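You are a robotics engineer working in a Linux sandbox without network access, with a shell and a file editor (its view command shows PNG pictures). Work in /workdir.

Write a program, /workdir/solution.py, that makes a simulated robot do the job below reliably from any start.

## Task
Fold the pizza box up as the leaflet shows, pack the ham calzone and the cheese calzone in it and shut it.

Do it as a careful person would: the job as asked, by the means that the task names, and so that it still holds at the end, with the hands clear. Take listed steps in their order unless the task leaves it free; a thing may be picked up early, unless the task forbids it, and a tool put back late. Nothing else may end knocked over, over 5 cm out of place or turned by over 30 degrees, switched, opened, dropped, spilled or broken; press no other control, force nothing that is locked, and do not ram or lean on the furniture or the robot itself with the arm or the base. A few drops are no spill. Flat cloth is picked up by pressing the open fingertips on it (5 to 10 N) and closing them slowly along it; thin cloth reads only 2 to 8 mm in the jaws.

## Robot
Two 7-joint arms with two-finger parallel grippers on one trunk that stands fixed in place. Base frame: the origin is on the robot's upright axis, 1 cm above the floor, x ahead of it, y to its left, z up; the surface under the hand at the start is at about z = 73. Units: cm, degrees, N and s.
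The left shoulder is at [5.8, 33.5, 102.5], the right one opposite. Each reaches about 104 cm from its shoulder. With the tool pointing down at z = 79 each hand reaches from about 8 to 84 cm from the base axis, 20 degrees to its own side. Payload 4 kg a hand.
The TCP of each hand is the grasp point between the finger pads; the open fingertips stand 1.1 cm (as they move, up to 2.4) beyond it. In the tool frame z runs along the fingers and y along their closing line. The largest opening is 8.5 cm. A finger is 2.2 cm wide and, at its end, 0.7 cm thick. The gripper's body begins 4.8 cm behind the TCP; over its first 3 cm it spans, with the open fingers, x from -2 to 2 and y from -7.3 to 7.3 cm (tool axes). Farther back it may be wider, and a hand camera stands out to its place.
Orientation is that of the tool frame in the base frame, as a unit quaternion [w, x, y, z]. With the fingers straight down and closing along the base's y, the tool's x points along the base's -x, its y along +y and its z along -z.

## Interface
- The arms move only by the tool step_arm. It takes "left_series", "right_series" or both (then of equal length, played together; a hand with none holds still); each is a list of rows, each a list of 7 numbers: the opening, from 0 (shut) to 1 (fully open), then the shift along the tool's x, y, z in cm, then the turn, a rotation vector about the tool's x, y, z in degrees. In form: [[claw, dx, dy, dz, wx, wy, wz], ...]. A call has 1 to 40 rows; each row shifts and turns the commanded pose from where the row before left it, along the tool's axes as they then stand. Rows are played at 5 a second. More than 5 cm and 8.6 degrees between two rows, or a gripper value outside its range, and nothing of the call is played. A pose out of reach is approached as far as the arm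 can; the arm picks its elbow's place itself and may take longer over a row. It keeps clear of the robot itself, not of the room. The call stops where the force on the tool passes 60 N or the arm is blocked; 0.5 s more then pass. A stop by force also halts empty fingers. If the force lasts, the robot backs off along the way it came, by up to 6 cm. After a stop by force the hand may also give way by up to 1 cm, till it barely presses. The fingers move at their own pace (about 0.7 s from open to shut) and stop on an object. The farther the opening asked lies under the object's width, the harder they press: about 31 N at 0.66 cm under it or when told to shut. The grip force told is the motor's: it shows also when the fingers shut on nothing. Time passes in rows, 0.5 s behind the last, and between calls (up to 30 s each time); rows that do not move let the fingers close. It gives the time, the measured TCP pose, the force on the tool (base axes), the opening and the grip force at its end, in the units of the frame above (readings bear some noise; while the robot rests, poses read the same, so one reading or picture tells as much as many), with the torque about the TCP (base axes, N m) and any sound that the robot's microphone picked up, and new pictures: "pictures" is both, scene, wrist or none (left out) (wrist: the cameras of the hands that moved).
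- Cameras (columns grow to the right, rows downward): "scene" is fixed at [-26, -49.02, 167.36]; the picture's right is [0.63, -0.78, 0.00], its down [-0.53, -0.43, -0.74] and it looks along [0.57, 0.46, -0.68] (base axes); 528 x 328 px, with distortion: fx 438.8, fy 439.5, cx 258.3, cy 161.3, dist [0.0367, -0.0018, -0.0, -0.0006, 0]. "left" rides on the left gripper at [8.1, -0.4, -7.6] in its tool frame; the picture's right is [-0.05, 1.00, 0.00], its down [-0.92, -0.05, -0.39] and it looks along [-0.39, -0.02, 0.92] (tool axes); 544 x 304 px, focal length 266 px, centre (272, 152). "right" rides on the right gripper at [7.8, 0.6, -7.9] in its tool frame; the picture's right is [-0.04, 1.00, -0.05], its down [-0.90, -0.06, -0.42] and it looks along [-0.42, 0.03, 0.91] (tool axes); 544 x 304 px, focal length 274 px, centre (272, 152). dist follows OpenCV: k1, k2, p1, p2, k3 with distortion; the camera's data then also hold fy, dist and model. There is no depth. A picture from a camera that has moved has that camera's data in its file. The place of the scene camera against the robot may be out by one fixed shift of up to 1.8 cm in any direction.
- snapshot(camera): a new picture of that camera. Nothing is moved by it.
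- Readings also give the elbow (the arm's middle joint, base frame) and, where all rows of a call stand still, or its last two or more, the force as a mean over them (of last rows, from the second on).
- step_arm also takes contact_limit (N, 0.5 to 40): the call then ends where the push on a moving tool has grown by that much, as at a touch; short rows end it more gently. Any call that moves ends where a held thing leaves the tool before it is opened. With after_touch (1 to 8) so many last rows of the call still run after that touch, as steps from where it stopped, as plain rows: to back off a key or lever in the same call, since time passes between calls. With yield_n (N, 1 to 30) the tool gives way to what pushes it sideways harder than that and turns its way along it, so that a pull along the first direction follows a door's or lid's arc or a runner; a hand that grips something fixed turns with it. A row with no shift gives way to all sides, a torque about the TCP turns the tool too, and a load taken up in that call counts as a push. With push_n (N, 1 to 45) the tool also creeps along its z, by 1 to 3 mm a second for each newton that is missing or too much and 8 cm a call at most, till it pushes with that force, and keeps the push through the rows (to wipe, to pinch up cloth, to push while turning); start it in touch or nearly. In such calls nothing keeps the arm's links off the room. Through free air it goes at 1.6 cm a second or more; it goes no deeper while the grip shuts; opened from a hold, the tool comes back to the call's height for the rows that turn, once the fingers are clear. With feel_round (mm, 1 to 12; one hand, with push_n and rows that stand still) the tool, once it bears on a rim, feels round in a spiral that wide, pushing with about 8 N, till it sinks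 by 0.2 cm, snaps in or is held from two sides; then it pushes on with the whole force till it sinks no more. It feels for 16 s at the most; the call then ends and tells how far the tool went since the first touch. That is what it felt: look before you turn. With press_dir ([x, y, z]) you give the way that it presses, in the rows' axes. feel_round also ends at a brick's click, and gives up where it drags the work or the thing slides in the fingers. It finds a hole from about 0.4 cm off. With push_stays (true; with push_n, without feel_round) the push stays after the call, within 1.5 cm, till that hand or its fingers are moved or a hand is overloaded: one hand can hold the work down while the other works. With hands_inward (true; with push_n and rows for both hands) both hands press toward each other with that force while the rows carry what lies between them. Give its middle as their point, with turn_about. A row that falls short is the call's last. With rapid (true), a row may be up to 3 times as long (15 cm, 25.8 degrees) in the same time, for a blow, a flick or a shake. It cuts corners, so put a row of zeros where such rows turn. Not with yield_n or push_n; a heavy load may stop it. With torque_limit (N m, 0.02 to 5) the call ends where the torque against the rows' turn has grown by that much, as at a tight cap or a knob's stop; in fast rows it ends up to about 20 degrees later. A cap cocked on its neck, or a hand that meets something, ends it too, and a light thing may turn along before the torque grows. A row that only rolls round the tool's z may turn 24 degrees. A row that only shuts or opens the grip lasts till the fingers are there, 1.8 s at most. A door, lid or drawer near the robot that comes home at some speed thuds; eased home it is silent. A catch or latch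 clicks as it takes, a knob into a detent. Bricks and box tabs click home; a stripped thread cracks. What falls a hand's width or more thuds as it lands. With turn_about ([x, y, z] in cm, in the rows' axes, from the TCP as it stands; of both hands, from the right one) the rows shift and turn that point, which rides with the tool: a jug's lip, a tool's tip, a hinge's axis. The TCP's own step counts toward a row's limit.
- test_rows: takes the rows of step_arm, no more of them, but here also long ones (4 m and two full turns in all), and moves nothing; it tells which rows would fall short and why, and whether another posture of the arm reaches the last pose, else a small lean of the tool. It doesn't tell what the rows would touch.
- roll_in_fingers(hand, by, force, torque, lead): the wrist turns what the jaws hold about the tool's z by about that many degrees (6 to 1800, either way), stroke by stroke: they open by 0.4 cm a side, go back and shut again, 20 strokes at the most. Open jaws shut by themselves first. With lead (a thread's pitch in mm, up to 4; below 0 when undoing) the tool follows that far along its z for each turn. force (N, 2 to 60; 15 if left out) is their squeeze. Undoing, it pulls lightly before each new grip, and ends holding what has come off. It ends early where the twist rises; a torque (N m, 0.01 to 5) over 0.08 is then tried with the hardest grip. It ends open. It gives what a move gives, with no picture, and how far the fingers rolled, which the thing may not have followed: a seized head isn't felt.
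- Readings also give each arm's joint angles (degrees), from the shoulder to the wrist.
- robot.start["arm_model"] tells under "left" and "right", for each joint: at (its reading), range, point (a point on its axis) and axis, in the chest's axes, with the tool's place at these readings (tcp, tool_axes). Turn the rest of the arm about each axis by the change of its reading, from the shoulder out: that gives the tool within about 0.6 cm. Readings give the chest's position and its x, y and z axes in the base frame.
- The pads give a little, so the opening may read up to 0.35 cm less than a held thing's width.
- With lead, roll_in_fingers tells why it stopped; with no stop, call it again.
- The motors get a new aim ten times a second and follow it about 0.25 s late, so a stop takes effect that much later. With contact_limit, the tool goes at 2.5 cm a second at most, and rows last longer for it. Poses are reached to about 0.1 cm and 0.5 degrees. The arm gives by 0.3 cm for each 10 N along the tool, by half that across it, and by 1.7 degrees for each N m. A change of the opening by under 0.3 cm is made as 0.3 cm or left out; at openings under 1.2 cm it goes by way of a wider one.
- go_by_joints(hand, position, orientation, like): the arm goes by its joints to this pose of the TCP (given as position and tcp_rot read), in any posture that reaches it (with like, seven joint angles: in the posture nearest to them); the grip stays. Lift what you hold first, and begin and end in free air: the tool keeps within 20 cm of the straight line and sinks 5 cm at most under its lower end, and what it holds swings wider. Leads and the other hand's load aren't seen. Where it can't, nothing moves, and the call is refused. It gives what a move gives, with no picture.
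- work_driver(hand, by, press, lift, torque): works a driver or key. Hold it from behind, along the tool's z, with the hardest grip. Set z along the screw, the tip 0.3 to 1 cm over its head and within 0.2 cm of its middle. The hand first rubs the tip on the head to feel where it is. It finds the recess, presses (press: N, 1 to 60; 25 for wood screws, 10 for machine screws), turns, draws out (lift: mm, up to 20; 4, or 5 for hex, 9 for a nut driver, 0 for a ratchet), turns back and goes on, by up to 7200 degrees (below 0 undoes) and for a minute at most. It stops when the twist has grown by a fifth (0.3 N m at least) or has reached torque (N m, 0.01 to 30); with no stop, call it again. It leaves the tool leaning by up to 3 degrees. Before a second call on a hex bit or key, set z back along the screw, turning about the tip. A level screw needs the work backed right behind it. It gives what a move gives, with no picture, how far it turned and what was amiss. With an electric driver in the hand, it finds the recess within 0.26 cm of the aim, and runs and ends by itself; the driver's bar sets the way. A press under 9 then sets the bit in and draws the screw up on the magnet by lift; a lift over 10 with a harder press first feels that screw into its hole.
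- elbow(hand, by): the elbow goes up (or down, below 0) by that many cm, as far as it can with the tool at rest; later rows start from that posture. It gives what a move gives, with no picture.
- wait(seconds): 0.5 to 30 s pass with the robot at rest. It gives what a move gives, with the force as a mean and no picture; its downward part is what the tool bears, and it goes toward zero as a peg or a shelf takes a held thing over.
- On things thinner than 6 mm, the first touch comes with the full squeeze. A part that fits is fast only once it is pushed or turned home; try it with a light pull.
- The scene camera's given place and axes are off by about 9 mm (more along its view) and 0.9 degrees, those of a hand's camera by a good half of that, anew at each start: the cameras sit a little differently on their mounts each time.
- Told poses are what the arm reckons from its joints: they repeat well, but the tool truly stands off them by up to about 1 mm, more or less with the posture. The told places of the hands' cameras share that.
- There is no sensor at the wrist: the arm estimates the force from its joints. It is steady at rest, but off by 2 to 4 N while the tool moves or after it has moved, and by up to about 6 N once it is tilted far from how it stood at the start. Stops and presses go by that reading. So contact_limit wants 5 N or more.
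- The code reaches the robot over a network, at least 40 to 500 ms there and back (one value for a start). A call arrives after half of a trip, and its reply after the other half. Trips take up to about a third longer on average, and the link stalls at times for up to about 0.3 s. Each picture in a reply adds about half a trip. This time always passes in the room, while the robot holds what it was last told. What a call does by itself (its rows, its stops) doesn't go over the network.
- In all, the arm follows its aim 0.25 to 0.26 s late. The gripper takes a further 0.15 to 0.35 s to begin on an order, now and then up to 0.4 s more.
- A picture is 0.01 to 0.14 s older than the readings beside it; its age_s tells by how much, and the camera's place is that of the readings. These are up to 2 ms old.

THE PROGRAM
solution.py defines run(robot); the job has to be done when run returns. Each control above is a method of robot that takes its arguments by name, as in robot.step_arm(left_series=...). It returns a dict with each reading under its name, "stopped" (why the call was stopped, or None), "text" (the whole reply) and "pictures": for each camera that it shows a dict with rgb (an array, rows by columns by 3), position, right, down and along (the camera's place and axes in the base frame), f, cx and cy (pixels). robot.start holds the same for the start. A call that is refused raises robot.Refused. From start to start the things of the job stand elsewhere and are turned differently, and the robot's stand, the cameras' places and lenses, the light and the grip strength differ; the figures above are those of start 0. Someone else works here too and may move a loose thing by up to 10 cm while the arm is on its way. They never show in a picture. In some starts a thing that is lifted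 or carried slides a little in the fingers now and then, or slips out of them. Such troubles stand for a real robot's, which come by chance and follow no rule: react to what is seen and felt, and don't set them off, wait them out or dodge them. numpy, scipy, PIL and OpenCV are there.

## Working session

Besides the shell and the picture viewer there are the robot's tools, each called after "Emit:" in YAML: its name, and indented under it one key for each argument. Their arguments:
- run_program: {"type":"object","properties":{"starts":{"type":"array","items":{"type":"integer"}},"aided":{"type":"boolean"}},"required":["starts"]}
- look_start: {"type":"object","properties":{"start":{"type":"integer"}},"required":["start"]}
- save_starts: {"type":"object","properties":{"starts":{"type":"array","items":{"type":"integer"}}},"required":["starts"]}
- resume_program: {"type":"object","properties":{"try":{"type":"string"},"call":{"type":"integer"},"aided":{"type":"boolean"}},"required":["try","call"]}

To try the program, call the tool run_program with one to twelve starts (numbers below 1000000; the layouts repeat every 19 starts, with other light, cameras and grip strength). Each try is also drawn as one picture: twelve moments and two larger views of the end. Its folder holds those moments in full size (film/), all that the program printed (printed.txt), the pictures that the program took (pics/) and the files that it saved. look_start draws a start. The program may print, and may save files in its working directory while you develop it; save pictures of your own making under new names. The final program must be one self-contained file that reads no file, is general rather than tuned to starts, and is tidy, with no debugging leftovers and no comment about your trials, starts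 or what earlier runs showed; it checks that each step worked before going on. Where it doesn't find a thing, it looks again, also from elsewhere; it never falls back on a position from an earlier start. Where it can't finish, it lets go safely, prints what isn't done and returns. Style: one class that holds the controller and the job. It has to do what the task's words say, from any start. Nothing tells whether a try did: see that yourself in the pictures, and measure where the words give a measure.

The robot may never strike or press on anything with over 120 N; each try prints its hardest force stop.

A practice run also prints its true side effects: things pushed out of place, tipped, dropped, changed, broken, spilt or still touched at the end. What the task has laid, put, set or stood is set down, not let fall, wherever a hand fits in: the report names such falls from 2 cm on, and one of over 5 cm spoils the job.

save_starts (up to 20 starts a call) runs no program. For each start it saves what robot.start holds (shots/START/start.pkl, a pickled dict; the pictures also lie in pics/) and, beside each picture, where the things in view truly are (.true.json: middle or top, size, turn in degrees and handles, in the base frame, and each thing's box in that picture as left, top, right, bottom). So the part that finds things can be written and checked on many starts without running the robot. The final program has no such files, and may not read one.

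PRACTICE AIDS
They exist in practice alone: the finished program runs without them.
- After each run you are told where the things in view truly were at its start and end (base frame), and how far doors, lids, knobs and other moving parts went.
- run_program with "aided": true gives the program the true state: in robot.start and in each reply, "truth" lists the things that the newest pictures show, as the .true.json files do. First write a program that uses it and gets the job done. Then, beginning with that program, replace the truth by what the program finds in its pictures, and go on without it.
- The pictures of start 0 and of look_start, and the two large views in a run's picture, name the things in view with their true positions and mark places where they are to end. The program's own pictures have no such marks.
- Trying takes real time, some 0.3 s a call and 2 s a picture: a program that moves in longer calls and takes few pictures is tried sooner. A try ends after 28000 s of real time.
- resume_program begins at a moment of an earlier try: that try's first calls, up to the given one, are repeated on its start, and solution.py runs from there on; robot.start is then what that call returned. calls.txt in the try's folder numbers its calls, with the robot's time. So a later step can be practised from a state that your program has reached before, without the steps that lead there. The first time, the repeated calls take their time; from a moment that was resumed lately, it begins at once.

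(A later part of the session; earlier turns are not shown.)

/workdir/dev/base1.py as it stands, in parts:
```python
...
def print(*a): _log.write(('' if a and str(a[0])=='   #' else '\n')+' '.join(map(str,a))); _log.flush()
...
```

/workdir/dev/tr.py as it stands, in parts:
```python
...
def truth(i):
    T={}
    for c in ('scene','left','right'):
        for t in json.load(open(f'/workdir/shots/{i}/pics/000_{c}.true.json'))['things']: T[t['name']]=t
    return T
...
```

```bash
cd /workdir && cat src/30_box.py src/40_fold.py
```

```text
    # ---- The box as a model ----

    def to_base(self, points):
        return np.asarray(points, float) @ turn(Z, self.box[2]).T + (*self.box[:2], self.table)

    def to_box(self, points):
        return (np.asarray(points, float) - (*self.box[:2], self.table)) @ turn(Z, self.box[2])

    @staticmethod
    def panels(folds):
        """The outline of each panel in the box frame, at the middle of the card, for these fold angles."""
        front, top, inner = -HALF - WALL, -HALF - WALL - WALL_TOP, -HALF - WALL - WALL_TOP - INNER_WALL
        back, edge = HALF + WALL, HALF + WALL

        def mirrored(*half):
            return list(half) + [(-x, y) for x, y in reversed(half)]

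        # name: parent, a point on the crease, the way out from it, outline
        parts = {
            "floor": (None, None, None, mirrored((HALF, -HALF), (HALF, HALF))),
            "front": ("floor", (0, -HALF), -Y, mirrored((HALF, -HALF), (HALF, front))),
            "top": ("front", (0, front), -Y, mirrored((7.3, front), (7.3, top))),
            "inner": ("top", (0, top), -Y, mirrored((7.3, top), (7.1, inner), (5.8, inner), (5.6, inner - 0.27),
                                                    (2.7, inner - 0.27), (2.5, inner))),
            "back": ("floor", (0, HALF), Y, mirrored((HALF, HALF), (HALF, back))),
            "lid": ("back", (0, back), Y, mirrored((LID_HALF, back), (LID_HALF, LID_END))),
            "flap": ("lid", (0, LID_END), Y, mirrored((6.7, LID_END), (5.5, LID_END + FLAP)))}
        for sx in (-1, 1):
            side = [(HALF, -EAR_CREASE), (edge, -EAR_CREASE), (edge, EAR_CREASE), (HALF, EAR_CREASE)]
            wing = [(LID_HALF, 12.4), (8.5, 12.9), (9.6, 14.0), (10.3, 15.2), (LID_HALF + WING, 16.3),
                    (LID_HALF + WING, 24.2), (LID_HALF, 25.4)]
            parts[f"side{sx}"] = "floor", (sx * HALF, 0), sx * X, np.array(side) * (sx, 1)
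            parts[f"wing{sx}"] = "lid", (sx * LID_HALF, 0), sx * X, np.array(wing) * (sx, 1)
            for sy, end in ((-1, EAR_CREASE + FRONT_EAR), (1, EAR_CREASE + BACK_EAR)):
                ear = [(7.8, EAR_CREASE), (7.8, end), (10.8, end), (11.8, end - 2), (11.8, EAR_CREASE)]
                parts[f"ear{sx}{sy}"] = f"side{sx}", (0, sy * EAR_CREASE), sy * Y, np.array(ear) * (sx, sy)
        outlines = {}
        for name, (_, _, _, outline) in parts.items():
            points, link = np.c_[outline, np.full(len(outline), CARD / 2)], name
            while link != "floor":
                parent, crease, out, _ = parts[link]
                pivot = np.r_[crease, CARD / 2]
                points, link = (points - pivot) @ turn(np.cross(out, Z), folds[link]).T + pivot, parent
            outlines[name] = points
        return outlines

    def card_points(self, folds):
        """Points on the rims of the panels that stand off the table."""
        points = np.vstack([along_line(outline, 1.2) for outline in self.panels(folds).values()])
        return points[points[:, 2] > 1.5]

    def finger(self, point, axes, facing=(0, 0, 0)):
        """The pose that puts the shut fingers' tip on a box point: the rim of the tip that leads toward `facing`."""
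        lead = axes.T @ facing
        rim = np.clip(lead[:2] * 8, -1, 1) * (FINGER_WIDTH / 2, FINGER_THICKNESS)
        axes = turn(Z, self.box[2]) @ axes
        return self.to_base(point) - axes @ (*rim, TIP), axes

    def jaws(self, point, axes, width):
        """The pose and opening that put the middle between the open fingertips on a box point."""
        tip = TIP + 5.715 * (np.sqrt(1 - (width / 11.43 - 0.103) ** 2) - 0.9947)
        axes = turn(Z, self.box[2]) @ axes
        return self.to_base(point) - axes[:, 2] * tip, axes, width

    # ---- Planning a step for two hands ----

    def pin_choices(self, spots, folds):
        """Box-frame poses that put the lowest corner of the shut fingers on a spot and keep off raised card."""
        leans = [(0, 0)] + list(product((14, 26, 38), range(0, 360, 30)))
        choices = list(product(range(0, 360, 45), leans))
        axes = np.array([attitude(heading, *lean) for heading, lean in choices])
        corners = np.c_[np.clip(-8 * axes[:, 2, :2], -1, 1) * (FINGER_WIDTH / 2, FINGER_THICKNESS),
                        np.full(len(axes), TIP)]
        spots = np.repeat(np.array(spots, float), len(axes), 0)
        copies = len(spots) // len(axes)
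        places = spots[:, :3] - np.tile(np.einsum("nij,nj->ni", axes, corners), (copies, 1))
        costs = spots[:, 3] + np.tile([(lean / 30) ** 2 for _, (lean, _) in choices], copies)
        axes = np.tile(axes, (copies, 1, 1))
        balls = places[:, None] + HAND_BALLS[:, :3] @ np.swapaxes(axes, 1, 2)
        card = np.vstack([self.card_points(each) for each in folds])
        keep = self.gap(balls, card, 0.9, first=0 if spots[0, 2] < 1 else 2) > 0
        return places[keep], axes[keep], costs[keep]

    def plan_pair(self, strokes, pins, solo=0):
        """Picks the working hand, one of the strokes (key poses, cost, tag) and a pinning pose that suit each other."""
        places = np.array([[place for place, _ in poses] for poses, _, _ in strokes])
        axes = np.array([[axes for _, axes in poses] for poses, _, _ in strokes])
        pin_places, pin_axes = self.to_base(pins[0]), turn(Z, self.box[2]) @ pins[1]
        best = SimpleNamespace(cost=np.inf)
        for hand in HANDS:
            work = self.postures(hand, places, axes, [cost for _, cost, _ in strokes])
            if not len(work.costs) or work.costs[0] > best.cost:
                continue
            hold = self.postures(OTHER[hand], pin_places[:, None], pin_axes[:, None], pins[2])
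            for index, swivel, balls, cost in zip(work.index, work.swivels, work.balls, work.costs):
                count = min(np.searchsorted(hold.costs, best.cost - cost), 1200)
                if not count:
                    break
                alive, gaps = np.arange(count), np.full(count, 99.0)
                for key_balls in balls[solo:][::-1]:
                    gaps = np.minimum(gaps, self.gap(hold.balls[alive, 0], key_balls, RADII))
                    alive, gaps = alive[gaps > 0.3], gaps[gaps > 0.3]
                arms = self.gap(hold.balls[alive, 0], balls[-1, WRIST_BALL:], RADII[WRIST_BALL:], first=WRIST_BALL)
                totals = cost + hold.costs[alive] + np.maximum(0, 2.5 - gaps) + np.maximum(0, 2 - arms / 4)
                if len(alive) and totals.min() < best.cost:
                    i = alive[totals.argmin()]
                    best = SimpleNamespace(
                        cost=totals.min(), hand=hand, start=strokes[index][0][0], tag=strokes[index][2], swivel=swivel,
                        balls=balls, pin=(pin_places[hold.index[i]], pin_axes[hold.index[i]]),
                        pin_swivel=hold.swivels[i], pin_balls=hold.balls[i])
        return best

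    def take_places(self, plan):
        """Brings both hands to where a planned step begins, with the holder pinning the box."""
        if not np.isfinite(plan.cost):
            raise RuntimeError("the hands cannot both reach the box")
        holder = OTHER[plan.hand]
        self.unpin()
        for hand in HANDS:
            self.rise(hand)
            self.set_jaws(hand, 0)
        place, axes = plan.pin
        self.travel(holder, (place + Z * 8, axes), plan.pin_swivel, np.vstack([plan.pin_balls, plan.pin_balls + Z * 8]))
        self.pin(holder, plan.pin)
        self.travel(plan.hand, plan.start, plan.swivel, plan.balls)


    # ---- Folding ----

    def begin_stroke(self, points, headings, spots, **after):
        """Pins the box on one of the spots and brings the other hand over the first point, fingers down."""
        strokes = [([self.finger(point, attitude(heading)) for point in points], cost, attitude(heading))
                   for heading, cost in headings.items()]
        plan = self.plan_pair(strokes, self.pin_choices(spots, [self.folds, self.folds | after]))
        self.take_places(plan)
        self.find_box_again()
        return plan.hand, plan.tag

    def at_crease(self, crease, out, axes):
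        """Two ways to name a pose of the finger's leading rim: by distance and height, or behind a tilted panel."""
        axes = turn(np.cross(out, Z), 2) @ axes

        def at(far, high):
            return self.finger(np.r_[crease, high] + out * far, axes, -out)

        def behind(angle, radius):
            return at(radius * cos(angle) + CARD / 2 * sin(angle), radius * sin(angle) + CARD / 2 * (1 - cos(angle)))

        return at, behind

    def bear_on_edge(self, hand, at, far, high, force=20):
        """Pushes an edge toward its crease until it bears with this force. Returns the distance aimed at."""
        out = at(1, 0)[0] - at(0, 0)[0]
        for _ in range(4):
            self.glide(hand, [at(far, high)], pace=0.4, rest=1)
            far += self.follow_holder() @ -out
            missing = force - self.force(hand) @ out
            if missing < 3:
                return far
            far -= min(missing / ARM_STIFFNESS, 0.7)
        raise RuntimeError("the finger finds no hold on the card's edge")

    def raise_panel(self, name, crease, out, length, peak, spots):
        """Lifts a flat panel by friction on its edge, then bends it over to `peak` degrees."""
        keys = [np.r_[crease, high] + out * far for far, high in ((length + 2, 8), (length + 2, 0), (-2, 1.5))]
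        heading = np.degrees(np.arctan2(out[1], out[0]))
        hand, axes = self.begin_stroke(keys, {heading + 90 * i: 2 * (i % 2) for i in range(4)}, spots, **{name: 80})
        at, behind = self.at_crease(crease, out, axes)
        self.glide(hand, [at(length + 1, 6.5), at(length + 1, 0.8)])
        self.glide(hand, [at(length + 0.6, -0.05)], pace=0.4)
        radius = self.bear_on_edge(hand, at, length - 1.1, -0.05)
        self.glide(hand, [at(radius * cos(a), radius * sin(a) + min(a, 20) / 50) for a in range(10, 61, 10)], pace=0.35)
        self.glide(hand, [at(length * 0.7, length * 0.9), at(length + 0.4, length * 0.55), at(length + 0.4, 0.6),
                          at(length * 0.85, 0.6), *(behind(a, length - 0.9) for a in np.linspace(45, peak, 9))],
                   pace=0.6, rest=10)
        self.glide(hand, [*(behind(a, length - 0.6) for a in np.linspace(peak, 70, 5)), at(length * 0.5, 7)], pace=0.9)
        self.folds[name] = 0.58 * peak - 9

    def raise_side(self, sx):
        spots = [(-sx * x, y, CARD, abs(y) / 4) for x, y in ((4.5, 0), (4.5, 3.5), (4.5, -3.5), (2.5, 0))]
        self.raise_panel(f"side{sx}", (sx * HALF, 0), sx * X, WALL, 161, spots)

    def raise_wing(self, sx):
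        spots = [(-sx * x, 20 + y, CARD, abs(y) / 4) for x, y in ((4, 0), (4, 3), (4, -3.5), (2.5, 0))]
        self.raise_panel(f"wing{sx}", (sx * LID_HALF, 20), sx * X, WING, 168, spots)

    def raise_flap(self):
        spots = [(x, 15, CARD, abs(x) / 4) for x in (-3, -1.5, 0, 1.5, 3)]
        self.raise_panel("flap", (0, LID_END), Y, FLAP, 112, spots)

    def turn_ear(self, sx, sy):
        """Sweeps an ear round the end of its side wall into the box."""
        keys = np.array([(12, 9, 8), (12, 9, 1.2), (4.6, 8.5, 1.2), (5, 5, 1.2)]) * (sx, sy, 1)
        spots = [(-sx * x, -sy * y, CARD, 0) for x, y in ((4.5, 0), (4, 4), (0, 4), (4, -3), (-3, 4))]
        hand, axes = self.begin_stroke(keys, dict.fromkeys((0, 90, 180, 270), 0), spots)

        def behind(angle, high=1.2, gap=0.0):
            along, facing = np.array([-sx * sin(angle), sy * cos(angle), 0]), np.array([sx * cos(angle), sy * sin(angle), 0])
            gap += CARD / 2 + abs(axes.T @ facing)[:2] @ (FINGER_WIDTH / 2, FINGER_THICKNESS)
            return self.finger((sx * 7.75, sy * EAR_CREASE, high) + 3.2 * along + gap * facing, axes)

        self.glide(hand, [behind(-30, 6.5, 1.5), behind(-30, gap=1.5)], pace=2)
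        self.glide(hand, [behind(angle) for angle in np.linspace(-30, 155, 13)], pace=0.8, rest=6)
        self.glide(hand, [*(behind(angle) for angle in np.linspace(155, 80, 5)), behind(80, 7)], pace=1.2)
        self.folds[f"ear{sx}{sy}"] = 82

    def raise_front(self):
        """Creases the inner wall while the front lies flat, then stands the front wall up."""
        keys = [(0, -18.7, 8), (0, -18.7, 0), (0, -9.5, 4)]
        spots = [(x, y, CARD, abs(x) / 8) for x, y in ((0, 3.5), (3, 3), (-3, 3), (0, 1))]
        hand, axes = self.begin_stroke(keys, {90: 0, 270: 0}, spots)
        at, behind = self.at_crease((0, -HALF - WALL - WALL_TOP), -Y, axes)
        self.glide(hand, [at(5, 6), at(5, 0.5)])
        self.glide(hand, [at(4.8, -0.35), at(3.4, -0.35)], pace=0.4, rest=1)
        self.glide(hand, [at(3.3, 1.3)], pace=0.4)
        far = self.bear_on_edge(hand, at, 2.1, 1.3, force=23)
        self.glide(hand, [at(far - 0.5, 2.0), at(far - 0.7, 3.0)], pace=0.3)
        self.glide(hand, [at(4.3, 2.2), at(4.3, 0.6)], pace=0.8)
        self.follow_holder()
        self.glide(hand, [at(3, 0.6), *(behind(a, 3.2) for a in np.linspace(45, 185, 9))], pace=0.6, rest=8)
        self.glide(hand, [*(behind(a, 3.4) for a in (150, 120, 90, 70)), at(1.4, 0.8)], pace=0.8)

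        at, behind = self.at_crease((0, -HALF), -Y, axes)
        self.glide(hand, [at(5.75, -0.05)], pace=0.4)
        radius = self.bear_on_edge(hand, at, 4.0, -0.05, force=16)
        self.glide(hand, [behind(a, radius) for a in range(10, 51, 10)], pace=0.35)
        self.glide(hand, [behind(a, 4) for a in (60, 70, 80, 90)], pace=0.4, rest=5)
        self.glide(hand, [behind(70, 4.3), behind(50, 4.3), at(5.4, 3.5), at(5.4, 9)], pace=0.9)
        self.folds.update(front=45, top=7, inner=95)

    def follow_holder(self):
        """The pinned box goes along where the holding hand gives way."""
        place, axes = self.pose(self.pinning)
        shift = (place - self.aim[self.pinning][0]) * (1, 1, 0)
        self.box, self.aim[self.pinning] = self.box + shift, (place, axes)
        return shift

    def astride(self, outer, inner, heading):
        """The pose and opening that put the two fingertips on these (y, z) points of the box's middle plane."""
        span, middle = np.subtract(inner, outer), np.add(inner, outer) / 2
        return self.jaws((0, *middle), turn(X, np.degrees(np.arctan2(span[1], span[0]))) @ attitude(heading), norm(span))

    def roll_inner_wall(self):
        keys = ((-13, 9), (-5.8, 12.4)), ((-13, 2.8), (-5.8, 6.2)), ((-8.5, 4), (-2.5, 4)), ((-8, 1), (-7, 1))
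        spots = [(x, y, CARD, abs(x) / 8) for x, y in ((0, 3.5), (3, 3), (-3, 3), (0, 1.5))]
        strokes = [([self.astride(*key, heading)[:2] for key in keys], 0, heading) for heading in (0, 180)]
        plan = self.plan_pair(strokes, self.pin_choices(spots, [self.folds]))
        self.take_places(plan)
        self.find_box_again()
        hand, heading = plan.hand, plan.tag
        self.set_jaws(hand, 8)
        self.glide(hand, [self.astride(*keys[1], heading)], pace=2)
        for tips in (((-8.6, 3.6), (-2.5, 6.8)), ((-8.6, 3.6), (-5.2, 5.6)), ((-8.6, 3.6), (-5.2, 4.6)),
                     ((-8.5, 3.3), (-5.4, 3.3)), ((-8.3, 2.4), (-6.0, 2.4)), ((-8.0, 1.9), (-6.7, 1.9))):
            any(self.glide(hand, [self.astride(*tips, heading)], pace=0.4) for _ in range(3))
        self.set_jaws(hand, 0)
        return hand, heading

    @staticmethod
    def on_lid(back, lid, far, deep):
        """The box point that lies `far` along the lid and `deep` on its inner side, for these fold angles."""
        return (0, HALF, CARD / 2) + turn(X, back) @ (Y * WALL + turn(X, lid) @ (0, far, deep))

    def crease_back(self):
        """Takes a wing in the jaws and swings the lid and the back wall up as one piece."""
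        def holding(sx, axes, angle, back_off=0.0):
            axes = turn(X, min(angle, 40)) @ axes
            return self.finger(self.on_lid(angle, 0, 6.7, 1.2) + X * sx * (LID_HALF + 0.05) - axes[:, 2] * back_off, axes)

        strokes = [([holding(sx, attitude(heading, lean, 90), *key) for key in ((0, 7), (0,), (55,), (30, 6))],
                    0, (sx, attitude(heading, lean, 90))) for sx, heading, lean in product((-1, 1), (90, 270), (10, 20))]
        spots = [(x, y, CARD, 0) for x, y in product((-3.5, 0, 3.5), (-2.5, 1))]
        plan = self.plan_pair(strokes, self.pin_choices(spots, [self.folds | {"back": 90}]))
        self.take_places(plan)
        self.find_box_again()
        hand, (sx, axes) = plan.hand, plan.tag
        self.set_jaws(hand, 2.5)
        self.glide(hand, [holding(sx, axes, 0, 6), holding(sx, axes, 0)], pace=1.5)
        self.set_jaws(hand, 0)
        self.glide(hand, [holding(sx, axes, angle) for angle in np.linspace(0, 55, 12)], rest=5)
        self.glide(hand, [holding(sx, axes, angle) for angle in np.linspace(55, 27, 6)])
        self.set_jaws(hand, 2.5)
        self.glide(hand, [holding(sx, axes, 27, 7)])
        self.folds["back"] = 22

    def raise_back(self):
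        """Pushes the lid from behind until the back wall stands and the lid's own crease is broken."""
        def behind(axes, angle, under, off=0.0):
            point = self.on_lid(min(angle, 90), max(angle - 90, 0), LID - under * (angle > 90), -CARD / 2)
            return self.finger(point + Y * off - Z * under * (angle <= 90), axes, -Y)

        keys = (20, -8, 3), (20, 3.5, 3), (90, 2), (140, 2)
        strokes = [([behind(attitude(heading), *key) for key in keys], 0, attitude(heading)) for heading in (90, 270)]
        spots = [(x, -7.3, WALL + CARD, abs(x) / 8) for x in (-3, 0, 3)]
        plan = self.plan_pair(strokes, self.pin_choices(spots, [self.folds | {"back": 90, "lid": 50}]))
        self.take_places(plan)
        self.find_box_again()
        hand, axes = plan.hand, plan.tag
        self.glide(hand, [behind(axes, *keys[1])])
        self.glide(hand, [behind(axes, a, np.interp(a, (20, 60), (3.5, 2))) for a in range(20, 141, 5)], pace=1, rest=10)
        self.glide(hand, [*(behind(axes, a, 2) for a in range(130, 50, -10)), behind(axes, 55, -6)], pace=1.5)
        self.folds.update(back=48, lid=25)

    def shut_lid(self):
        """Leads the lid down by its flap and tucks that in, while the other hand backs the box."""
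        def on_flap(axes, back, lid, flap, far, rim, shift=(0, 0, 0)):
            point = self.on_lid(back, lid, LID + far * cos(flap) + CARD / 2 * sin(flap), far * sin(flap) - CARD / 2 * cos(flap))
            return self.finger(point + shift, axes, rim * Y)

        lead = (44, 16, 57, 2.3, -1), (58, 28, 57, 2.4, -1), (72, 34, 57, 2.6, -1), (86, 39, 57, 1.2, 1), (90, 50, 60, 2.2, 1)
        tuck = [(90, lid, flap, 2.2, 1, (0, ahead, 0)) for lid, flap, ahead in
                ((50, 60, -0.4), (56, 72, -0.1), (63, 86, 0.1), (72, 104, 0.2), (80, 104, 0.2))]
        strokes = [([on_flap(attitude(heading), *key) for key in (lead[0], lead[-1], tuck[-1])], 0, attitude(heading))
                   for heading in (90, 270)]
        stops = [self.finger((0, HALF + CARD / 2 - 0.4, 3.4), attitude(heading, lean, 90), -Y)
                 for heading, lean in product((90, 270), (3, 15))]
        self.unpin()
        for hand in HANDS:
            self.rise(hand)
            self.set_jaws(hand, 0)
        pins = self.to_box([place for place, _ in stops]), turn(Z, -self.box[2]) @ [axes for _, axes in stops], np.zeros(4)
        plan = self.plan_pair(strokes, pins, solo=1)
        hand, axes, (place, stop_axes) = plan.hand, plan.tag, plan.pin
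        self.travel(hand, plan.start, plan.swivel, plan.balls)
        self.mark('ready'); self.robot.loud = True
        for key in lead:
            self.glide(hand, [on_flap(axes, *key)], pace=0.6, pictures='scene')
        self.try_travel(OTHER[hand], (place + Z * 8 - stop_axes[:, 2], stop_axes), plan.pin_swivel)
        back = turn(Z, self.box[2]) @ Y * 2
        self.glide(OTHER[hand], [(place + back + Z * 5, stop_axes), (place + back, stop_axes), plan.pin], pace=0.8)
        self.mark('backed')
        for key in tuck:
            self.glide(hand, [on_flap(axes, *key)], pace=0.4, pictures='scene')
        self.glide(hand, [self.finger((0, y, z), axes, Y) for y, z in ((-7.8, 4.9), (-7.8, 9), (-3.5, 9))], pace=0.8, pictures='scene')
        self.glide(hand, [self.finger((0, -3.8, 4.3), axes, Y)], pace=0.4, rest=5)
        self.glide(OTHER[hand], [(place + back, stop_axes)], pace=0.8)
        for each in HANDS:
            self.rise(each, 14)
```

```bash
cd /workdir && cat src/50_see.py dev/dbg.py dev/mk.py dev/tr.py dev/vis.py dev/last.sh dev/pack_aided.py
```

```text
    # ---- Pictures ----

    def view(self, camera, picture=None):
        """A picture with its camera's data and a mask of where the arms are in the way."""
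        picture = picture or self.robot.snapshot(camera=camera)["pictures"][camera]
        rgb = np.asarray(picture["rgb"], np.float32)
        view = SimpleNamespace(
            camera=camera, rgb=rgb, light=np.log(cv2.GaussianBlur(rgb @ np.float32([0.1, 0.4, 0.5]), (0, 0), 0.8) + 8),
            place=np.array(picture["position"], float), axes=np.c_[picture["right"], picture["down"], picture["along"]],
            focus=np.array([picture["f"], picture.get("fy", picture["f"])]), dist=picture.get("dist", (0, 0)),
            centre=np.array([picture["cx"], picture["cy"]]) - 0.5, clear=np.ones(rgb.shape[:2], np.float32))
        for hand in HANDS:
            place, axes = self.pose(hand)
            jaw = self.reading[hand + "_width"] / 2
            fingers = np.array([(0, side * (jaw + y), z, r) for side in (-1, 1)
                                for y, z, r in ((0.3, 1.6, 1.4), (0.5, 0, 1.6), (1, -2, 2), (1.5, -4, 2.4))])
            balls = np.c_[place + fingers[:, :3] @ axes.T, fingers[:, 3]]
            if hand != camera:
                balls = np.vstack([balls, np.c_[self.balls_now(hand), RADII + 0.3]])
            for *centre, radius in balls:
                ray = centre - view.place
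                if ray @ view.axes[:, 2] > radius:
                    ring = centre + radius * turn(unit(ray), np.arange(0, 360, 30)) @ unit(np.cross(ray, view.axes[:, 0]))
                    cv2.fillPoly(view.clear, [np.int32(self.project(view, ring))], 0)
        return view

    def project(self, view, points):
        """The pixels of points in the base frame."""
        mount = self.mounts[view.camera]
        local = ((points - view.place) @ view.axes - mount[:3]) @ turn(mount[3:], 1)
        flat = local[..., :2] / np.maximum(local[..., 2:], 0.5)
        square = np.minimum((flat ** 2).sum(-1, keepdims=True), 2)
        return view.centre + view.focus * flat * (1 + view.dist[0] * square + view.dist[1] * square ** 2)

    @staticmethod
    def sample(view, image, pixels):
        """The image's values at a grid of pixels; NaN outside the picture and behind the arms."""
        pixels = np.float32(pixels)
        values = cv2.remap(image, pixels, None, cv2.INTER_LINEAR)
        values[cv2.remap(view.clear, pixels, None, cv2.INTER_LINEAR) < 0.99] = np.nan
        return values

    # ---- Seeing the box ----

    @staticmethod
    def first_hit(outlines, eye, targets):
        """How far toward each target, as a share of the way, a ray from the eye first meets a panel."""
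        hits = np.full(len(targets), np.inf)
        for outline in outlines:
            normal = face_normal(outline)
            shares = (outline[0] - eye) @ normal / ((targets - eye) @ normal + 1e-9)
            spokes = outline - (eye + shares[:, None] * (targets - eye))[:, None]
            following = np.roll(spokes, -1, 1)
            winding = np.arctan2(np.cross(spokes, following) @ normal, (spokes * following).sum(-1)).sum(1)
            hits = np.where((abs(winding) > 3) & (shares > 0), np.minimum(hits, shares), hits)
        return hits

    def rims(self, folds):
        """Points on the panels' rims, with the way along the rim, the way out of the panel and its normal."""
        parts = []
        for outline in self.panels(folds).values():
            edges, normal = np.roll(outline, -1, 0) - outline, face_normal(outline)
            counts = np.int32(norm(edges) / 0.61)
            edge = np.repeat(np.arange(len(outline)), counts)
            shares = np.concatenate([(np.arange(count) + 0.5) / count for count in counts])
            along = unit(edges[edge])
            parts.append([outline[edge] + edges[edge] * shares[:, None], along, np.cross(along, normal), along * 0 + normal])
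        return np.concatenate(parts, 1)

    def seen_rims(self, eye, folds):
        """The rim points at which, for an eye in the box frame, white card borders on something darker.

        Returns which they are, their offsets to the visible face and the way across the border.
        """
        points, along, out, normal = self.rims(folds)
        outlines, to_eye = self.panels(folds).values(), unit(eye - points)
        facing = (normal * to_eye).sum(1)
        lift = normal * np.sign(facing)[:, None] * CARD / 2
        across = unit(np.cross(along, to_eye)) * np.sign(facing)[:, None]
        visible = self.first_hit(outlines, eye, points + lift + 0.05 * across) > 0.98
        backed = np.isfinite(self.first_hit(outlines, eye, points + lift + 0.45 * across))
        dark_cut = self.cut & ((out * to_eye).sum(1) > 0.7) & (points[:, 2] > 1)
        keep = visible & (abs(facing) > 0.08) & (dark_cut | ~backed)
        return keep, lift[keep], across[keep]

    def contrast(self, view, folds, boxes, reach, eye=None):
        """For each pose of the box, by how much the picture is brighter inside its rims than outside."""
        keep, lift, across = self.seen_rims(self.to_box(view.place) if eye is None else eye, folds)
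        points, turns = self.rims(folds)[0][keep] + lift, turn(Z, -boxes[:, 2])
        origins = np.c_[boxes[:, :2], np.full(len(boxes), self.table)][:, None]
        inside, outside = (self.sample(view, view.light, self.project(
            view, (points + side * across)[::int(reach * 2) + 1] @ turns + origins)) for side in (-reach, reach))
        return np.nansum(np.clip(inside - outside, -0.5, 0.5) - 0.1, 1)

    def search_box(self, views, xs, ys, yaws, eye=None):
        """Takes the pose of the grid that suits the pictures best."""
        boxes = np.array(list(product(xs, ys, yaws)), float)
        scores = [sum(self.contrast(view, self.folds, part, 0.8 * (xs[1] - xs[0]), eye) for view in views)
                  for part in np.array_split(boxes, len(boxes) // 8000 + 1)]
        self.box = boxes[np.concatenate(scores).argmax()]

    def find_borders(self, view, reach):
        """Looks across each seen rim, as far as `reach`, for the fall from white card to dark."""
        keep, lift, across = self.seen_rims(self.to_box(view.place), self.folds)
        points, along = self.rims(self.folds)[:2, keep]
        pixels, beside, ahead = (self.project(view, self.to_base(points + lift + step * 0.1)) for step in (0, across, along))
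        normals = unit(ahead - pixels) @ [[0, 1], [-1, 0]]
        scales = ((beside - pixels) * normals).sum(1) * 10
        normals, scales = normals * np.sign(scales)[:, None], np.clip(abs(scales), 1, 40)
        steps = np.arange(-40, 40.1, 0.5)
        lines = pixels[:, None] + normals[:, None] * steps[:, None]
        light = np.mean([self.sample(view, view.light, lines + (ahead - pixels)[:, None] * k) for k in (-2, 0, 2)], 0)
        falls, drops, steps = light[:, :-6] - light[:, 6:], np.exp(light[:, 1:-5]) - np.exp(light[:, 5:-1]), steps[3:-3]
        nearness = np.exp(-(steps / (reach * scales[:, None] + 1)) ** 2)
        peaks = (drops >= np.roll(drops, 1, 1)) & (drops >= np.roll(drops, -1, 1))
        best = np.where(peaks, np.tanh(np.nan_to_num(falls) * 2) * nearness, 0).argmax(1)
        seen = np.isfinite(falls[:, abs(steps) < 3]).all(1)
        weights = np.clip(np.nan_to_num(falls[np.arange(len(best)), best]) * 4 - 0.3, 0, 1)
        return SimpleNamespace(view=view, index=np.flatnonzero(keep)[seen], lift=lift[seen], normals=normals[seen],
                               scales=scales[seen], weights=weights[seen], pixels=(pixels + normals * steps[best, None])[seen])

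    def fit_box(self, views, calibrate=False, table_doubt=0.0):
        """Fits the box's pose and its folded creases to the pictures; to calibrate, also the cameras' mounts.

        Returns the share of the seen rims that were found, and the doubt that is left about the box's place.
        """
        creases = [name for name, angle in self.folds.items() if angle]
        cameras = sorted({view.camera for view in views}) if calibrate else []
        start = np.concatenate([self.box, [self.table], [self.folds[name] for name in creases],
                                *(self.mounts[camera] for camera in cameras)])
        doubts = np.r_[2, 2, 5, table_doubt, [1 if name in self.locked else 10 for name in creases], [0.5] * 6 * len(cameras)]

        def misses(change):
            values = start + change * doubts
            self.box, self.table = values[:3], values[3]
            self.folds.update(zip(creases, values[4:]))
            self.mounts.update(zip(cameras, values[4 + len(creases):].reshape(-1, 6)))
            points = self.rims(self.folds)[0]
            return np.concatenate([((self.project(b.view, self.to_base(points[b.index] + b.lift)) - b.pixels)
                                    * b.normals).sum(1) / b.scales for b in borders])

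        change = np.zeros(len(start))
        for reach in (1.5, 1.0, 0.6, 0.3, 0.2):
            borders = [self.find_borders(view, reach) for view in views]
            trust = np.concatenate([b.weights for b in borders])
            nudged = np.array([misses(change + nudge) for nudge in np.eye(len(start)) / 100])
            errors = misses(change)
            slopes, step = (nudged - errors) * 100, change * 0
            for _ in range(8):
                weighted = slopes * trust / (1 + ((errors + step @ slopes) * 3 / reach) ** 2) / 0.15 ** 2
                spread = np.linalg.inv(weighted @ slopes.T + np.eye(len(start)))
                step = -spread @ (weighted @ errors + change)
            change = change + step
            errors = misses(change)
        self.last = borders, errors
        found = (abs(errors) < 0.2) & (trust > 0.2)
        return found.sum() / (len(found) + 5), np.sqrt(spread[0, 0] + spread[1, 1]) * doubts[0]

import pickle, base64, traceback, time
np.set_printoptions(precision=1,suppress=True,linewidth=200)
_log=open('log.txt','w'); _all=open('all.txt','w')
def log(*a,both=True):
    for f in (_log,_all) if both else (_all,): f.write(' '.join(map(str,a))+'\n'); f.flush()
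SH={'left side':'LS','right side':'RS','left front ear':'LFE','right front ear':'RFE','left back ear':'LBE','right back ear':'RBE','front wall':'FW','wall top':'WT','inner wall':'IW','back wall':'BW','lid':'LID','left lid wing':'LW','right lid wing':'RW','lid flap':'FL'}
class Spy:
    def __init__(s,r): s.r=r; s.start=r.start; s.Refused=r.Refused; s.n=0; s.T={}; s.shown={}; s.job=None; s.loud=False; s.see(r.start)
    def see(s,rep):
        s.new={t['name'].replace('pizza box ',''):t for t in rep.get('truth') or []}; s.T.update(s.new)
    def changes(s):
        out=[]
        for k,v in SH.items():
            if k in s.new and abs(s.new[k]['now']-s.shown.get(k,0))>1.5: s.shown[k]=s.new[k]['now']; out.append(f"{v}={s.shown[k]:.0f}")
        for k in ('pizza box','ham calzone','cheese calzone'):
            b=s.new.get(k)
            if b:
                v=np.array([*b['centre'],b['yaw'],b['tilt']])
                if (abs(v-s.shown.get(k,0))>[.15,.15,.15,1.5,1.5]).any(): s.shown[k]=v; out.append(f'{k[:3]}{v}')
        return ' '.join(out)
    def __getattr__(s,name):
        def call(**kw):
            g=''
            if name=='go_by_joints':
                j=s.job; h=kw['hand']; B=j.balls(h,*j.place_arm(h,np.linspace(j.posture(h)[0],kw['like'],12))); O=j.balls_now(OTHER[h])
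                g='gaps '+' '.join(f'{v[0]:.1f}/{v.min():.1f}/{v[-1]:.1f}' for v in (j.gap(B,O[k:],RADII[k:],k) for k in (0,14)))
            try: rep=getattr(s.r,name)(**kw)
            except s.Refused as e: log('REFUSED',name,g or str(e)[:150]); raise
            s.n+=1; s.see(rep); j=s.job; out=f"{s.n} {name[:4]} t={rep.get('t')}"
            for h in HANDS:
                if (h+'_series' in kw or kw.get('hand')==h) and h+'_position' in rep:
                    R=Rotation.from_quat(np.roll(rep[h+'_tcp_rot'],-1)).as_matrix(); p=np.array(rep[h+'_position']); w=rep[h+'_width']
                    tip=TIP+5.715*(np.sqrt(1-(w/11.43-0.103)**2)-0.9947)
                    out+=f" {h[0]}{j.to_box(p+R[:,2]*tip)} F{np.round(rep[h+'_wrist_force']@turn(Z,j.box[2])).astype(int)}"+(f" w{w} g{rep[h+'_finger_force']:.0f}" if w>0.05 else '')
            if j.pinning and j.pinning+'_position' in rep:
                d=(rep[j.pinning+'_position']-j.aim[j.pinning][0])@turn(Z,j.box[2])
                if abs(d-s.shown.get('d',0)).max()>.15: s.shown['d']=d; out+=f' pin{d}'
            ex={k:v for k,v in rep.items() if k not in ('text','taken','t','truth','pictures','chest position','chest axes') and v is not None and not k.startswith(('left_','right_'))}
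            ex={k:v for k,v in ex.items() if 'so far' not in k and 'joints allow' not in k and 'stopped in' not in k}
            log(out,g,'#',s.changes(),ex or '',both=s.loud or bool(ex))
            return rep
        return call
class Dbg(PizzaBoxPacker):
    def __init__(s,robot):
        spy=Spy(robot); spy.job=s; super().__init__(spy)
        if STATE:
            d=pickle.loads(base64.b64decode(STATE)); spy.n=d.pop('n'); spy.T=d.pop('T')|spy.T; s.__dict__.update(d)
    def mark(s,tag):
        r=s.robot
        log(f'== {tag} call {r.n} t={s.reading["t"]} box{s.box}',' '.join(f"{v}={r.T[k]['now']:.0f}"+'?'*(k not in r.new) for k,v in SH.items() if k in r.T and abs(r.T[k]['now'])>1))
        pickle.dump({k:v for k,v in s.__dict__.items() if k not in('robot','reading')}|{'n':r.n,'T':r.T},open(f'state{r.n}.pkl','wb'))
    def snap(s,*cams):
        for c in cams or ('scene',): s.robot.snapshot(camera=c)
    def true_box(s):
        T=s.robot.new; b=s.robot.T['pizza box']; c=np.array(b['centre'][:2]); yaw=b['yaw']
        P={'left side':(-7.65,0),'right side':(7.65,0),'front wall':(0,-7.65),'back wall':(0,7.65)}
        A=np.array([v for k,v in P.items() if k in T]+[(0,0)]); B=np.array([T[k]['pivot'][:2] for k in P if k in T]+[c])
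        if len(A)>3:
            yaw=np.degrees(np.angle((((B-B.mean(0))@[1,1j])*((A-A.mean(0))@[1,-1j])).sum())); c=B.mean(0)-turn(Z,yaw)[:2,:2]@A.mean(0)
        return np.array([*c,yaw])
class Aided(Dbg):
    def find_box_again(s): s.box=s.true_box()
    def room8(s):
        s.table=74.68; s.find_box_again()
        s.obstacles={'wall':np.array([[0,-1,0,-46.]]),'stove':np.array([[0,1,0,-23.],[0,0,1,97]]),'leaflet':np.array([[-.94,0,.34,-78*.94+.34*74.7],[0,0,1,102]])}
def run(robot):
    try: main(robot)
    except Exception: log(traceback.format_exc()[-700:])
"""mk.py final | mk.py EXPERIMENT.py [STATE.pkl]"""
import sys,glob,base64
s=''.join(open(f).read() for f in sorted(glob.glob('/workdir/src/*.py')))
open('/workdir/dev/core.py','w').write(s)
if len(sys.argv)>1:
    if sys.argv[1]!='final':
        st=base64.b64encode(open(sys.argv[2],'rb').read()).decode() if len(sys.argv)>2 else ''
        s+=f'\nSTATE="{st}"\n'+open('/workdir/dev/dbg.py').read()+open(sys.argv[1]).read()
    compile(s,'s','exec'); open('/workdir/solution.py','w').write(s)
import json,numpy as np,glob
def truth(i):
    T={}
    for c in ('scene','left','right'):
        for t in json.load(open(f'/workdir/shots/{i}/pics/000_{c}.true.json'))['things']: T[t['name']]=t
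    return T
def starts(): return sorted([int(p.split('/')[-1]) for p in glob.glob('/workdir/shots/*')],key=lambda i:(i%19,i))
import cv2
def loadpic(p):
    d=json.load(open(p.replace('.png','.json'))); d={k:(np.array(v) if isinstance(v,list) else v) for k,v in d.items()}
    d['rgb']=cv2.imread(p)[:,:,::-1].copy(); return d
def proj(pic,P):
    d=np.asarray(P,float)-pic['position']; z=d@pic['along']; z=np.where(z<1e-3,1e-3,z); x=d@pic['right']/z; y=d@pic['down']/z
    if 'dist' in pic:
        k1,k2,p1,p2,k3=pic['dist']; r=np.minimum(x*x+y*y,3); k=1+k1*r+k2*r*r+k3*r**3
        x,y=x*k+2*p1*x*y+p2*(r+2*x*x),y*k+p1*(r+2*y*y)+2*p2*x*y
    return np.stack([pic['cx']+pic['f']*x,pic['cy']+pic.get('fy',pic['f'])*y],-1)
def ortho(pic,c,yaw,xr,yr,s):
    xs=np.arange(xr[0],xr[1],1/s); ys=np.arange(yr[0],yr[1],1/s)
    Y,X=np.meshgrid(ys,xs); a=np.radians(yaw)
    P=np.stack([c[0]+X*np.cos(a)-Y*np.sin(a),c[1]+X*np.sin(a)+Y*np.cos(a),np.full_like(X,c[2])],-1)
    uv=(proj(pic,P)-0.5).astype(np.float32)
    return cv2.remap(pic['rgb'],uv[...,0],uv[...,1],cv2.INTER_CUBIC)
import pickle
def replies(d):
    out=[]
    with open(f'/workdir/runs/{d}/replies.pkl','rb') as f:
        while True:
            try: out.append(pickle.load(f))
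            except EOFError: return out
import sys,pickle,time; sys.path.insert(0,'/workdir/dev')
from core import *
import tr
np.set_printoptions(precision=2,suppress=True,linewidth=200)
def draw(s,v,k=2):
    im=cv2.resize(np.uint8(v.rgb[:,:,::-1]*(0.6+0.4*v.clear[...,None])),None,fx=k,fy=k,interpolation=cv2.INTER_CUBIC)
    b=s.find_borders(v,0.3); P=s.project(v,s.to_base(s.rims(s.folds)[0][b.index]+b.lift))
    for p,q,w,sc in zip(P,b.pixels,b.weights,b.scales):
        ok=w>.2 and norm(p-q)/sc<.2
        cv2.circle(im,tuple(np.int32((p+.5)*k)),1 if k<2 else 2,(0,200,0) if ok else (0,0,255),-1)
    return im
def sheet(ims,cols,out='/workdir/v/a.png'):
    h=max(i.shape[0] for i in ims); w=max(i.shape[1] for i in ims)
    ims=[np.pad(i,((0,h-i.shape[0]),(0,w-i.shape[1]),(0,0))) for i in ims]; ims+=[ims[0]*0]*(-len(ims)%cols)
    cv2.imwrite(out,np.vstack([np.hstack(ims[i:i+cols]) for i in range(0,len(ims),cols)]))
def job(i):
    st=pickle.load(open(f'/workdir/shots/{i}/start.pkl','rb')); s=PizzaBoxPacker(SimpleNamespace(start=st)); return s,st
#!/bin/bash
# usage: last.sh [npics] [pattern] [cols] [scale]
cd /workdir; date; d=$(ls -dt runs/* | head -1); echo $d; cat $d/log.txt; python3 dev/mont.py v/a.png ${3:-3} ${4:-1} $(ls $d/pics/*${2}.png | tail -${1:-9})
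def pack(s):
    h='right'; s.unpin(); s.rise('right',16); s.rise('left',20); s.find_box_again()
    for name,sx in (('ham calzone',-1),('cheese calzone',1)):
        t=s.robot.T[name]; c=s.to_box([*t['centre'][:2],t['foot_top_z'][0]+.25]); yaw=t['yaw']-s.box[2]
        O=[(yaw+a,b) for a in (0,180) for b in (90,270)]
        K=[[s.jaws(c+Z*10,attitude(a),7)[:2],s.jaws(c,attitude(a),5)[:2]] for a,b in O]
        w=s.postures(h,np.array([[p[0] for p in k] for k in K]),np.array([[p[1] for p in k] for k in K]),[abs((a-b+180)%360-180)/90 for a,b in O])
        a,b=O[w.index[0]]
        s.travel(h,K[w.index[0]][0],w.swivels[0],w.balls[0]); s.set_jaws(h,7)
        s.glide(h,[s.jaws(c,attitude(a),5)[:2]],pace=1.5); s.robot.loud=True; s.set_jaws(h,5.2); s.set_jaws(h,4.15)
        s.glide(h,[s.jaws(c+Z*8,attitude(a),5)[:2]],pace=1.5)
        s.robot.loud=False; g=np.array([sx*2.9,.2,.6])
        s.glide(h,[s.jaws(g+Z*9,attitude(b),5)[:2]]); s.glide(h,[s.jaws(g,attitude(b),5)[:2]],pace=1)
        s.set_jaws(h,5.1); s.rise(h,12)
    s.mark('packed')
```

```bash
cd /workdir && cat dev/mont.py dev/feas.py && python3 dev/mont.py v/a.png 3 1 $(for i in 0 3 4 14; do for c in scene left right; do echo shots/$i/pics/000_$c.png; done; done) && python3 - <<'E'
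import sys; sys.path.insert(0,'dev')
import tr,json
T=tr.truth(3)
for k,v in T.items():
    if 'pizza box ' not in k: print(json.dumps(v))
E
```

```text
import sys
from PIL import Image, ImageDraw
out=sys.argv[1]; cols=int(sys.argv[2]); sc=float(sys.argv[3]); fs=sys.argv[4:]
ims=[Image.open(f).convert('RGB') for f in fs]
ims=[im.resize((int(im.width*sc),int(im.height*sc)),Image.LANCZOS) for im in ims]
w=max(i.width for i in ims);h=max(i.height for i in ims)
W=Image.new('RGB',(w*cols,h*((len(ims)+cols-1)//cols)))
for j,im in enumerate(ims):
    ImageDraw.Draw(im).text((3,3),'/'.join(fs[j].split('/')[-3:]),fill=(255,0,0))
    W.paste(im,((j%cols)*w,(j//cols)*h))
W.save(out)
import sys,pickle,time; sys.path.insert(0,'/workdir/dev')
from core import *
st=pickle.load(open('/workdir/shots/8/start.pkl','rb'))
s=PizzaBoxPacker(SimpleNamespace(start=st))
for h in HANDS: q,sw=s.posture(h); print(q.round(1),st[h+'_joint angles'],sw,s.place_arm(h,q)[0],st[h+'_position'])
def room(wall):
    s.obstacles={'wall':np.array([[0,-1,0,-wall]]),'stove':np.array([[0,1,0,wall-70],[0,0,1,97]])}
F=dict(s.folds)
def edge(hinge,out,L,offs=(0,)):
    a=np.cross(out,Z)
    return lambda:[([s.finger(np.r_[hinge,0]+a*o+out*u+Z*z,attitude(hd),-out) for u,z in((L+1,8),(L+1,0),(-2.7,2.3))],abs(o)/4,(hd,o)) for hd in (0,90,180,270) for o in offs]
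def keys(P,hds=(0,90,180,270)): return lambda:[([s.finger(p,attitude(hd)) for p in P],0,hd) for hd in hds]
S={}
def add(n,st,spots,**f):
    old=dict(F); F.update(f); S[n]=(st,s.pin_choices(spots,[F]))
for sx in(-1,1): add(f'S{sx}',edge((sx*HALF,0),sx*X,WALL),[(-sx*x,y,.3,abs(y)/4) for x,y in((4.5,0),(4.5,3.5),(4.5,-3.5),(2.5,0))],**{f'side{sx}':75})
for sx,sy in product((1,-1),(1,-1)): add(f'E{sx}{sy}',keys([(sx*10.8,sy*10.5,8),(sx*10.8,sy*10.5,1.2),(sx*4.6,sy*8.5,1.2),(sx*5,sy*5,1.2)]),[(-sx*x,-sy*y,.3,0) for x,y in((4.5,0),(4,4),(0,4),(4,-3),(-3,4))],**{f'ear{sx}{sy}':82})
add('F',keys([(0,-18.7,8),(0,-18.7,0),(0,-8.5,8.5),(0,-4.5,3)]),[(x,y,.3,abs(x)/8) for x,y in((0,4.5),(4,4),(-4,4),(0,2))],front=90,top=90,inner=90,**{'side1':90,'side-1':90})
for sx in(-1,1): add(f'W{sx}',edge((sx*LID_HALF,20),sx*X,WING),[(-sx*x,20+y,.3,abs(y)/4) for x,y in((4.5,0),(4.5,3.5),(4.5,-3.5),(2.5,0))],**{f'wing{sx}':90})
add('FL',edge((0,LID_END),Y,FLAP),[(x,15,.3,abs(x)/4) for x in(-3.5,0,3.5)],flap=90)
add('B',keys([(0,28.5,8),(0,28.5,0),(0,20,14),(0,8,17.5)]),[(x,y,.3,0) for x in(-3.5,0,3.5) for y in(-3.5,0)])
if __name__=='__main__':
  print(' '*14,' '.join(f'{n:>5}' for n in S))
  for (x,y,wall) in((41,14,47),(54,14,50),(54,24,58),(52,34,65)):
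    room(wall)
    for yaw in(-120,-90,-60,-30,0,30):
        s.box=np.array([x,y,yaw]); t=time.time(); P=[s.plan_pair(a(),b) for a,b in S.values()]
        print(f'{x} {y} {wall} {yaw:4}',' '.join(f'{p.hand[0]}{p.cost:4.1f}' if p.cost<99 else '    -' for p in P),f'{time.time()-t:.1f}s')
{"name": "pizza box", "centre": [55.8, 29.1, 73.8], "size": [15.3, 15.3, 0.3], "yaw": -25.0, "tilt": 0, "foot_top_z": [73.7, 74.0], "box": [438, 0, 544, 133]}
{"name": "ham calzone", "centre": [76.3, 6.2, 75.9], "size": [10.4, 4.8, 2.5], "yaw": -60.0, "tilt": 0, "foot_top_z": [74.7, 77.2], "box": [320, 182, 376, 219]}
{"name": "cheese calzone", "centre": [83.7, 8.6, 75.9], "size": [10.4, 4.8, 2.5], "yaw": -70.0, "tilt": 0, "foot_top_z": [74.7, 77.2], "box": [332, 225, 362, 247]}
```

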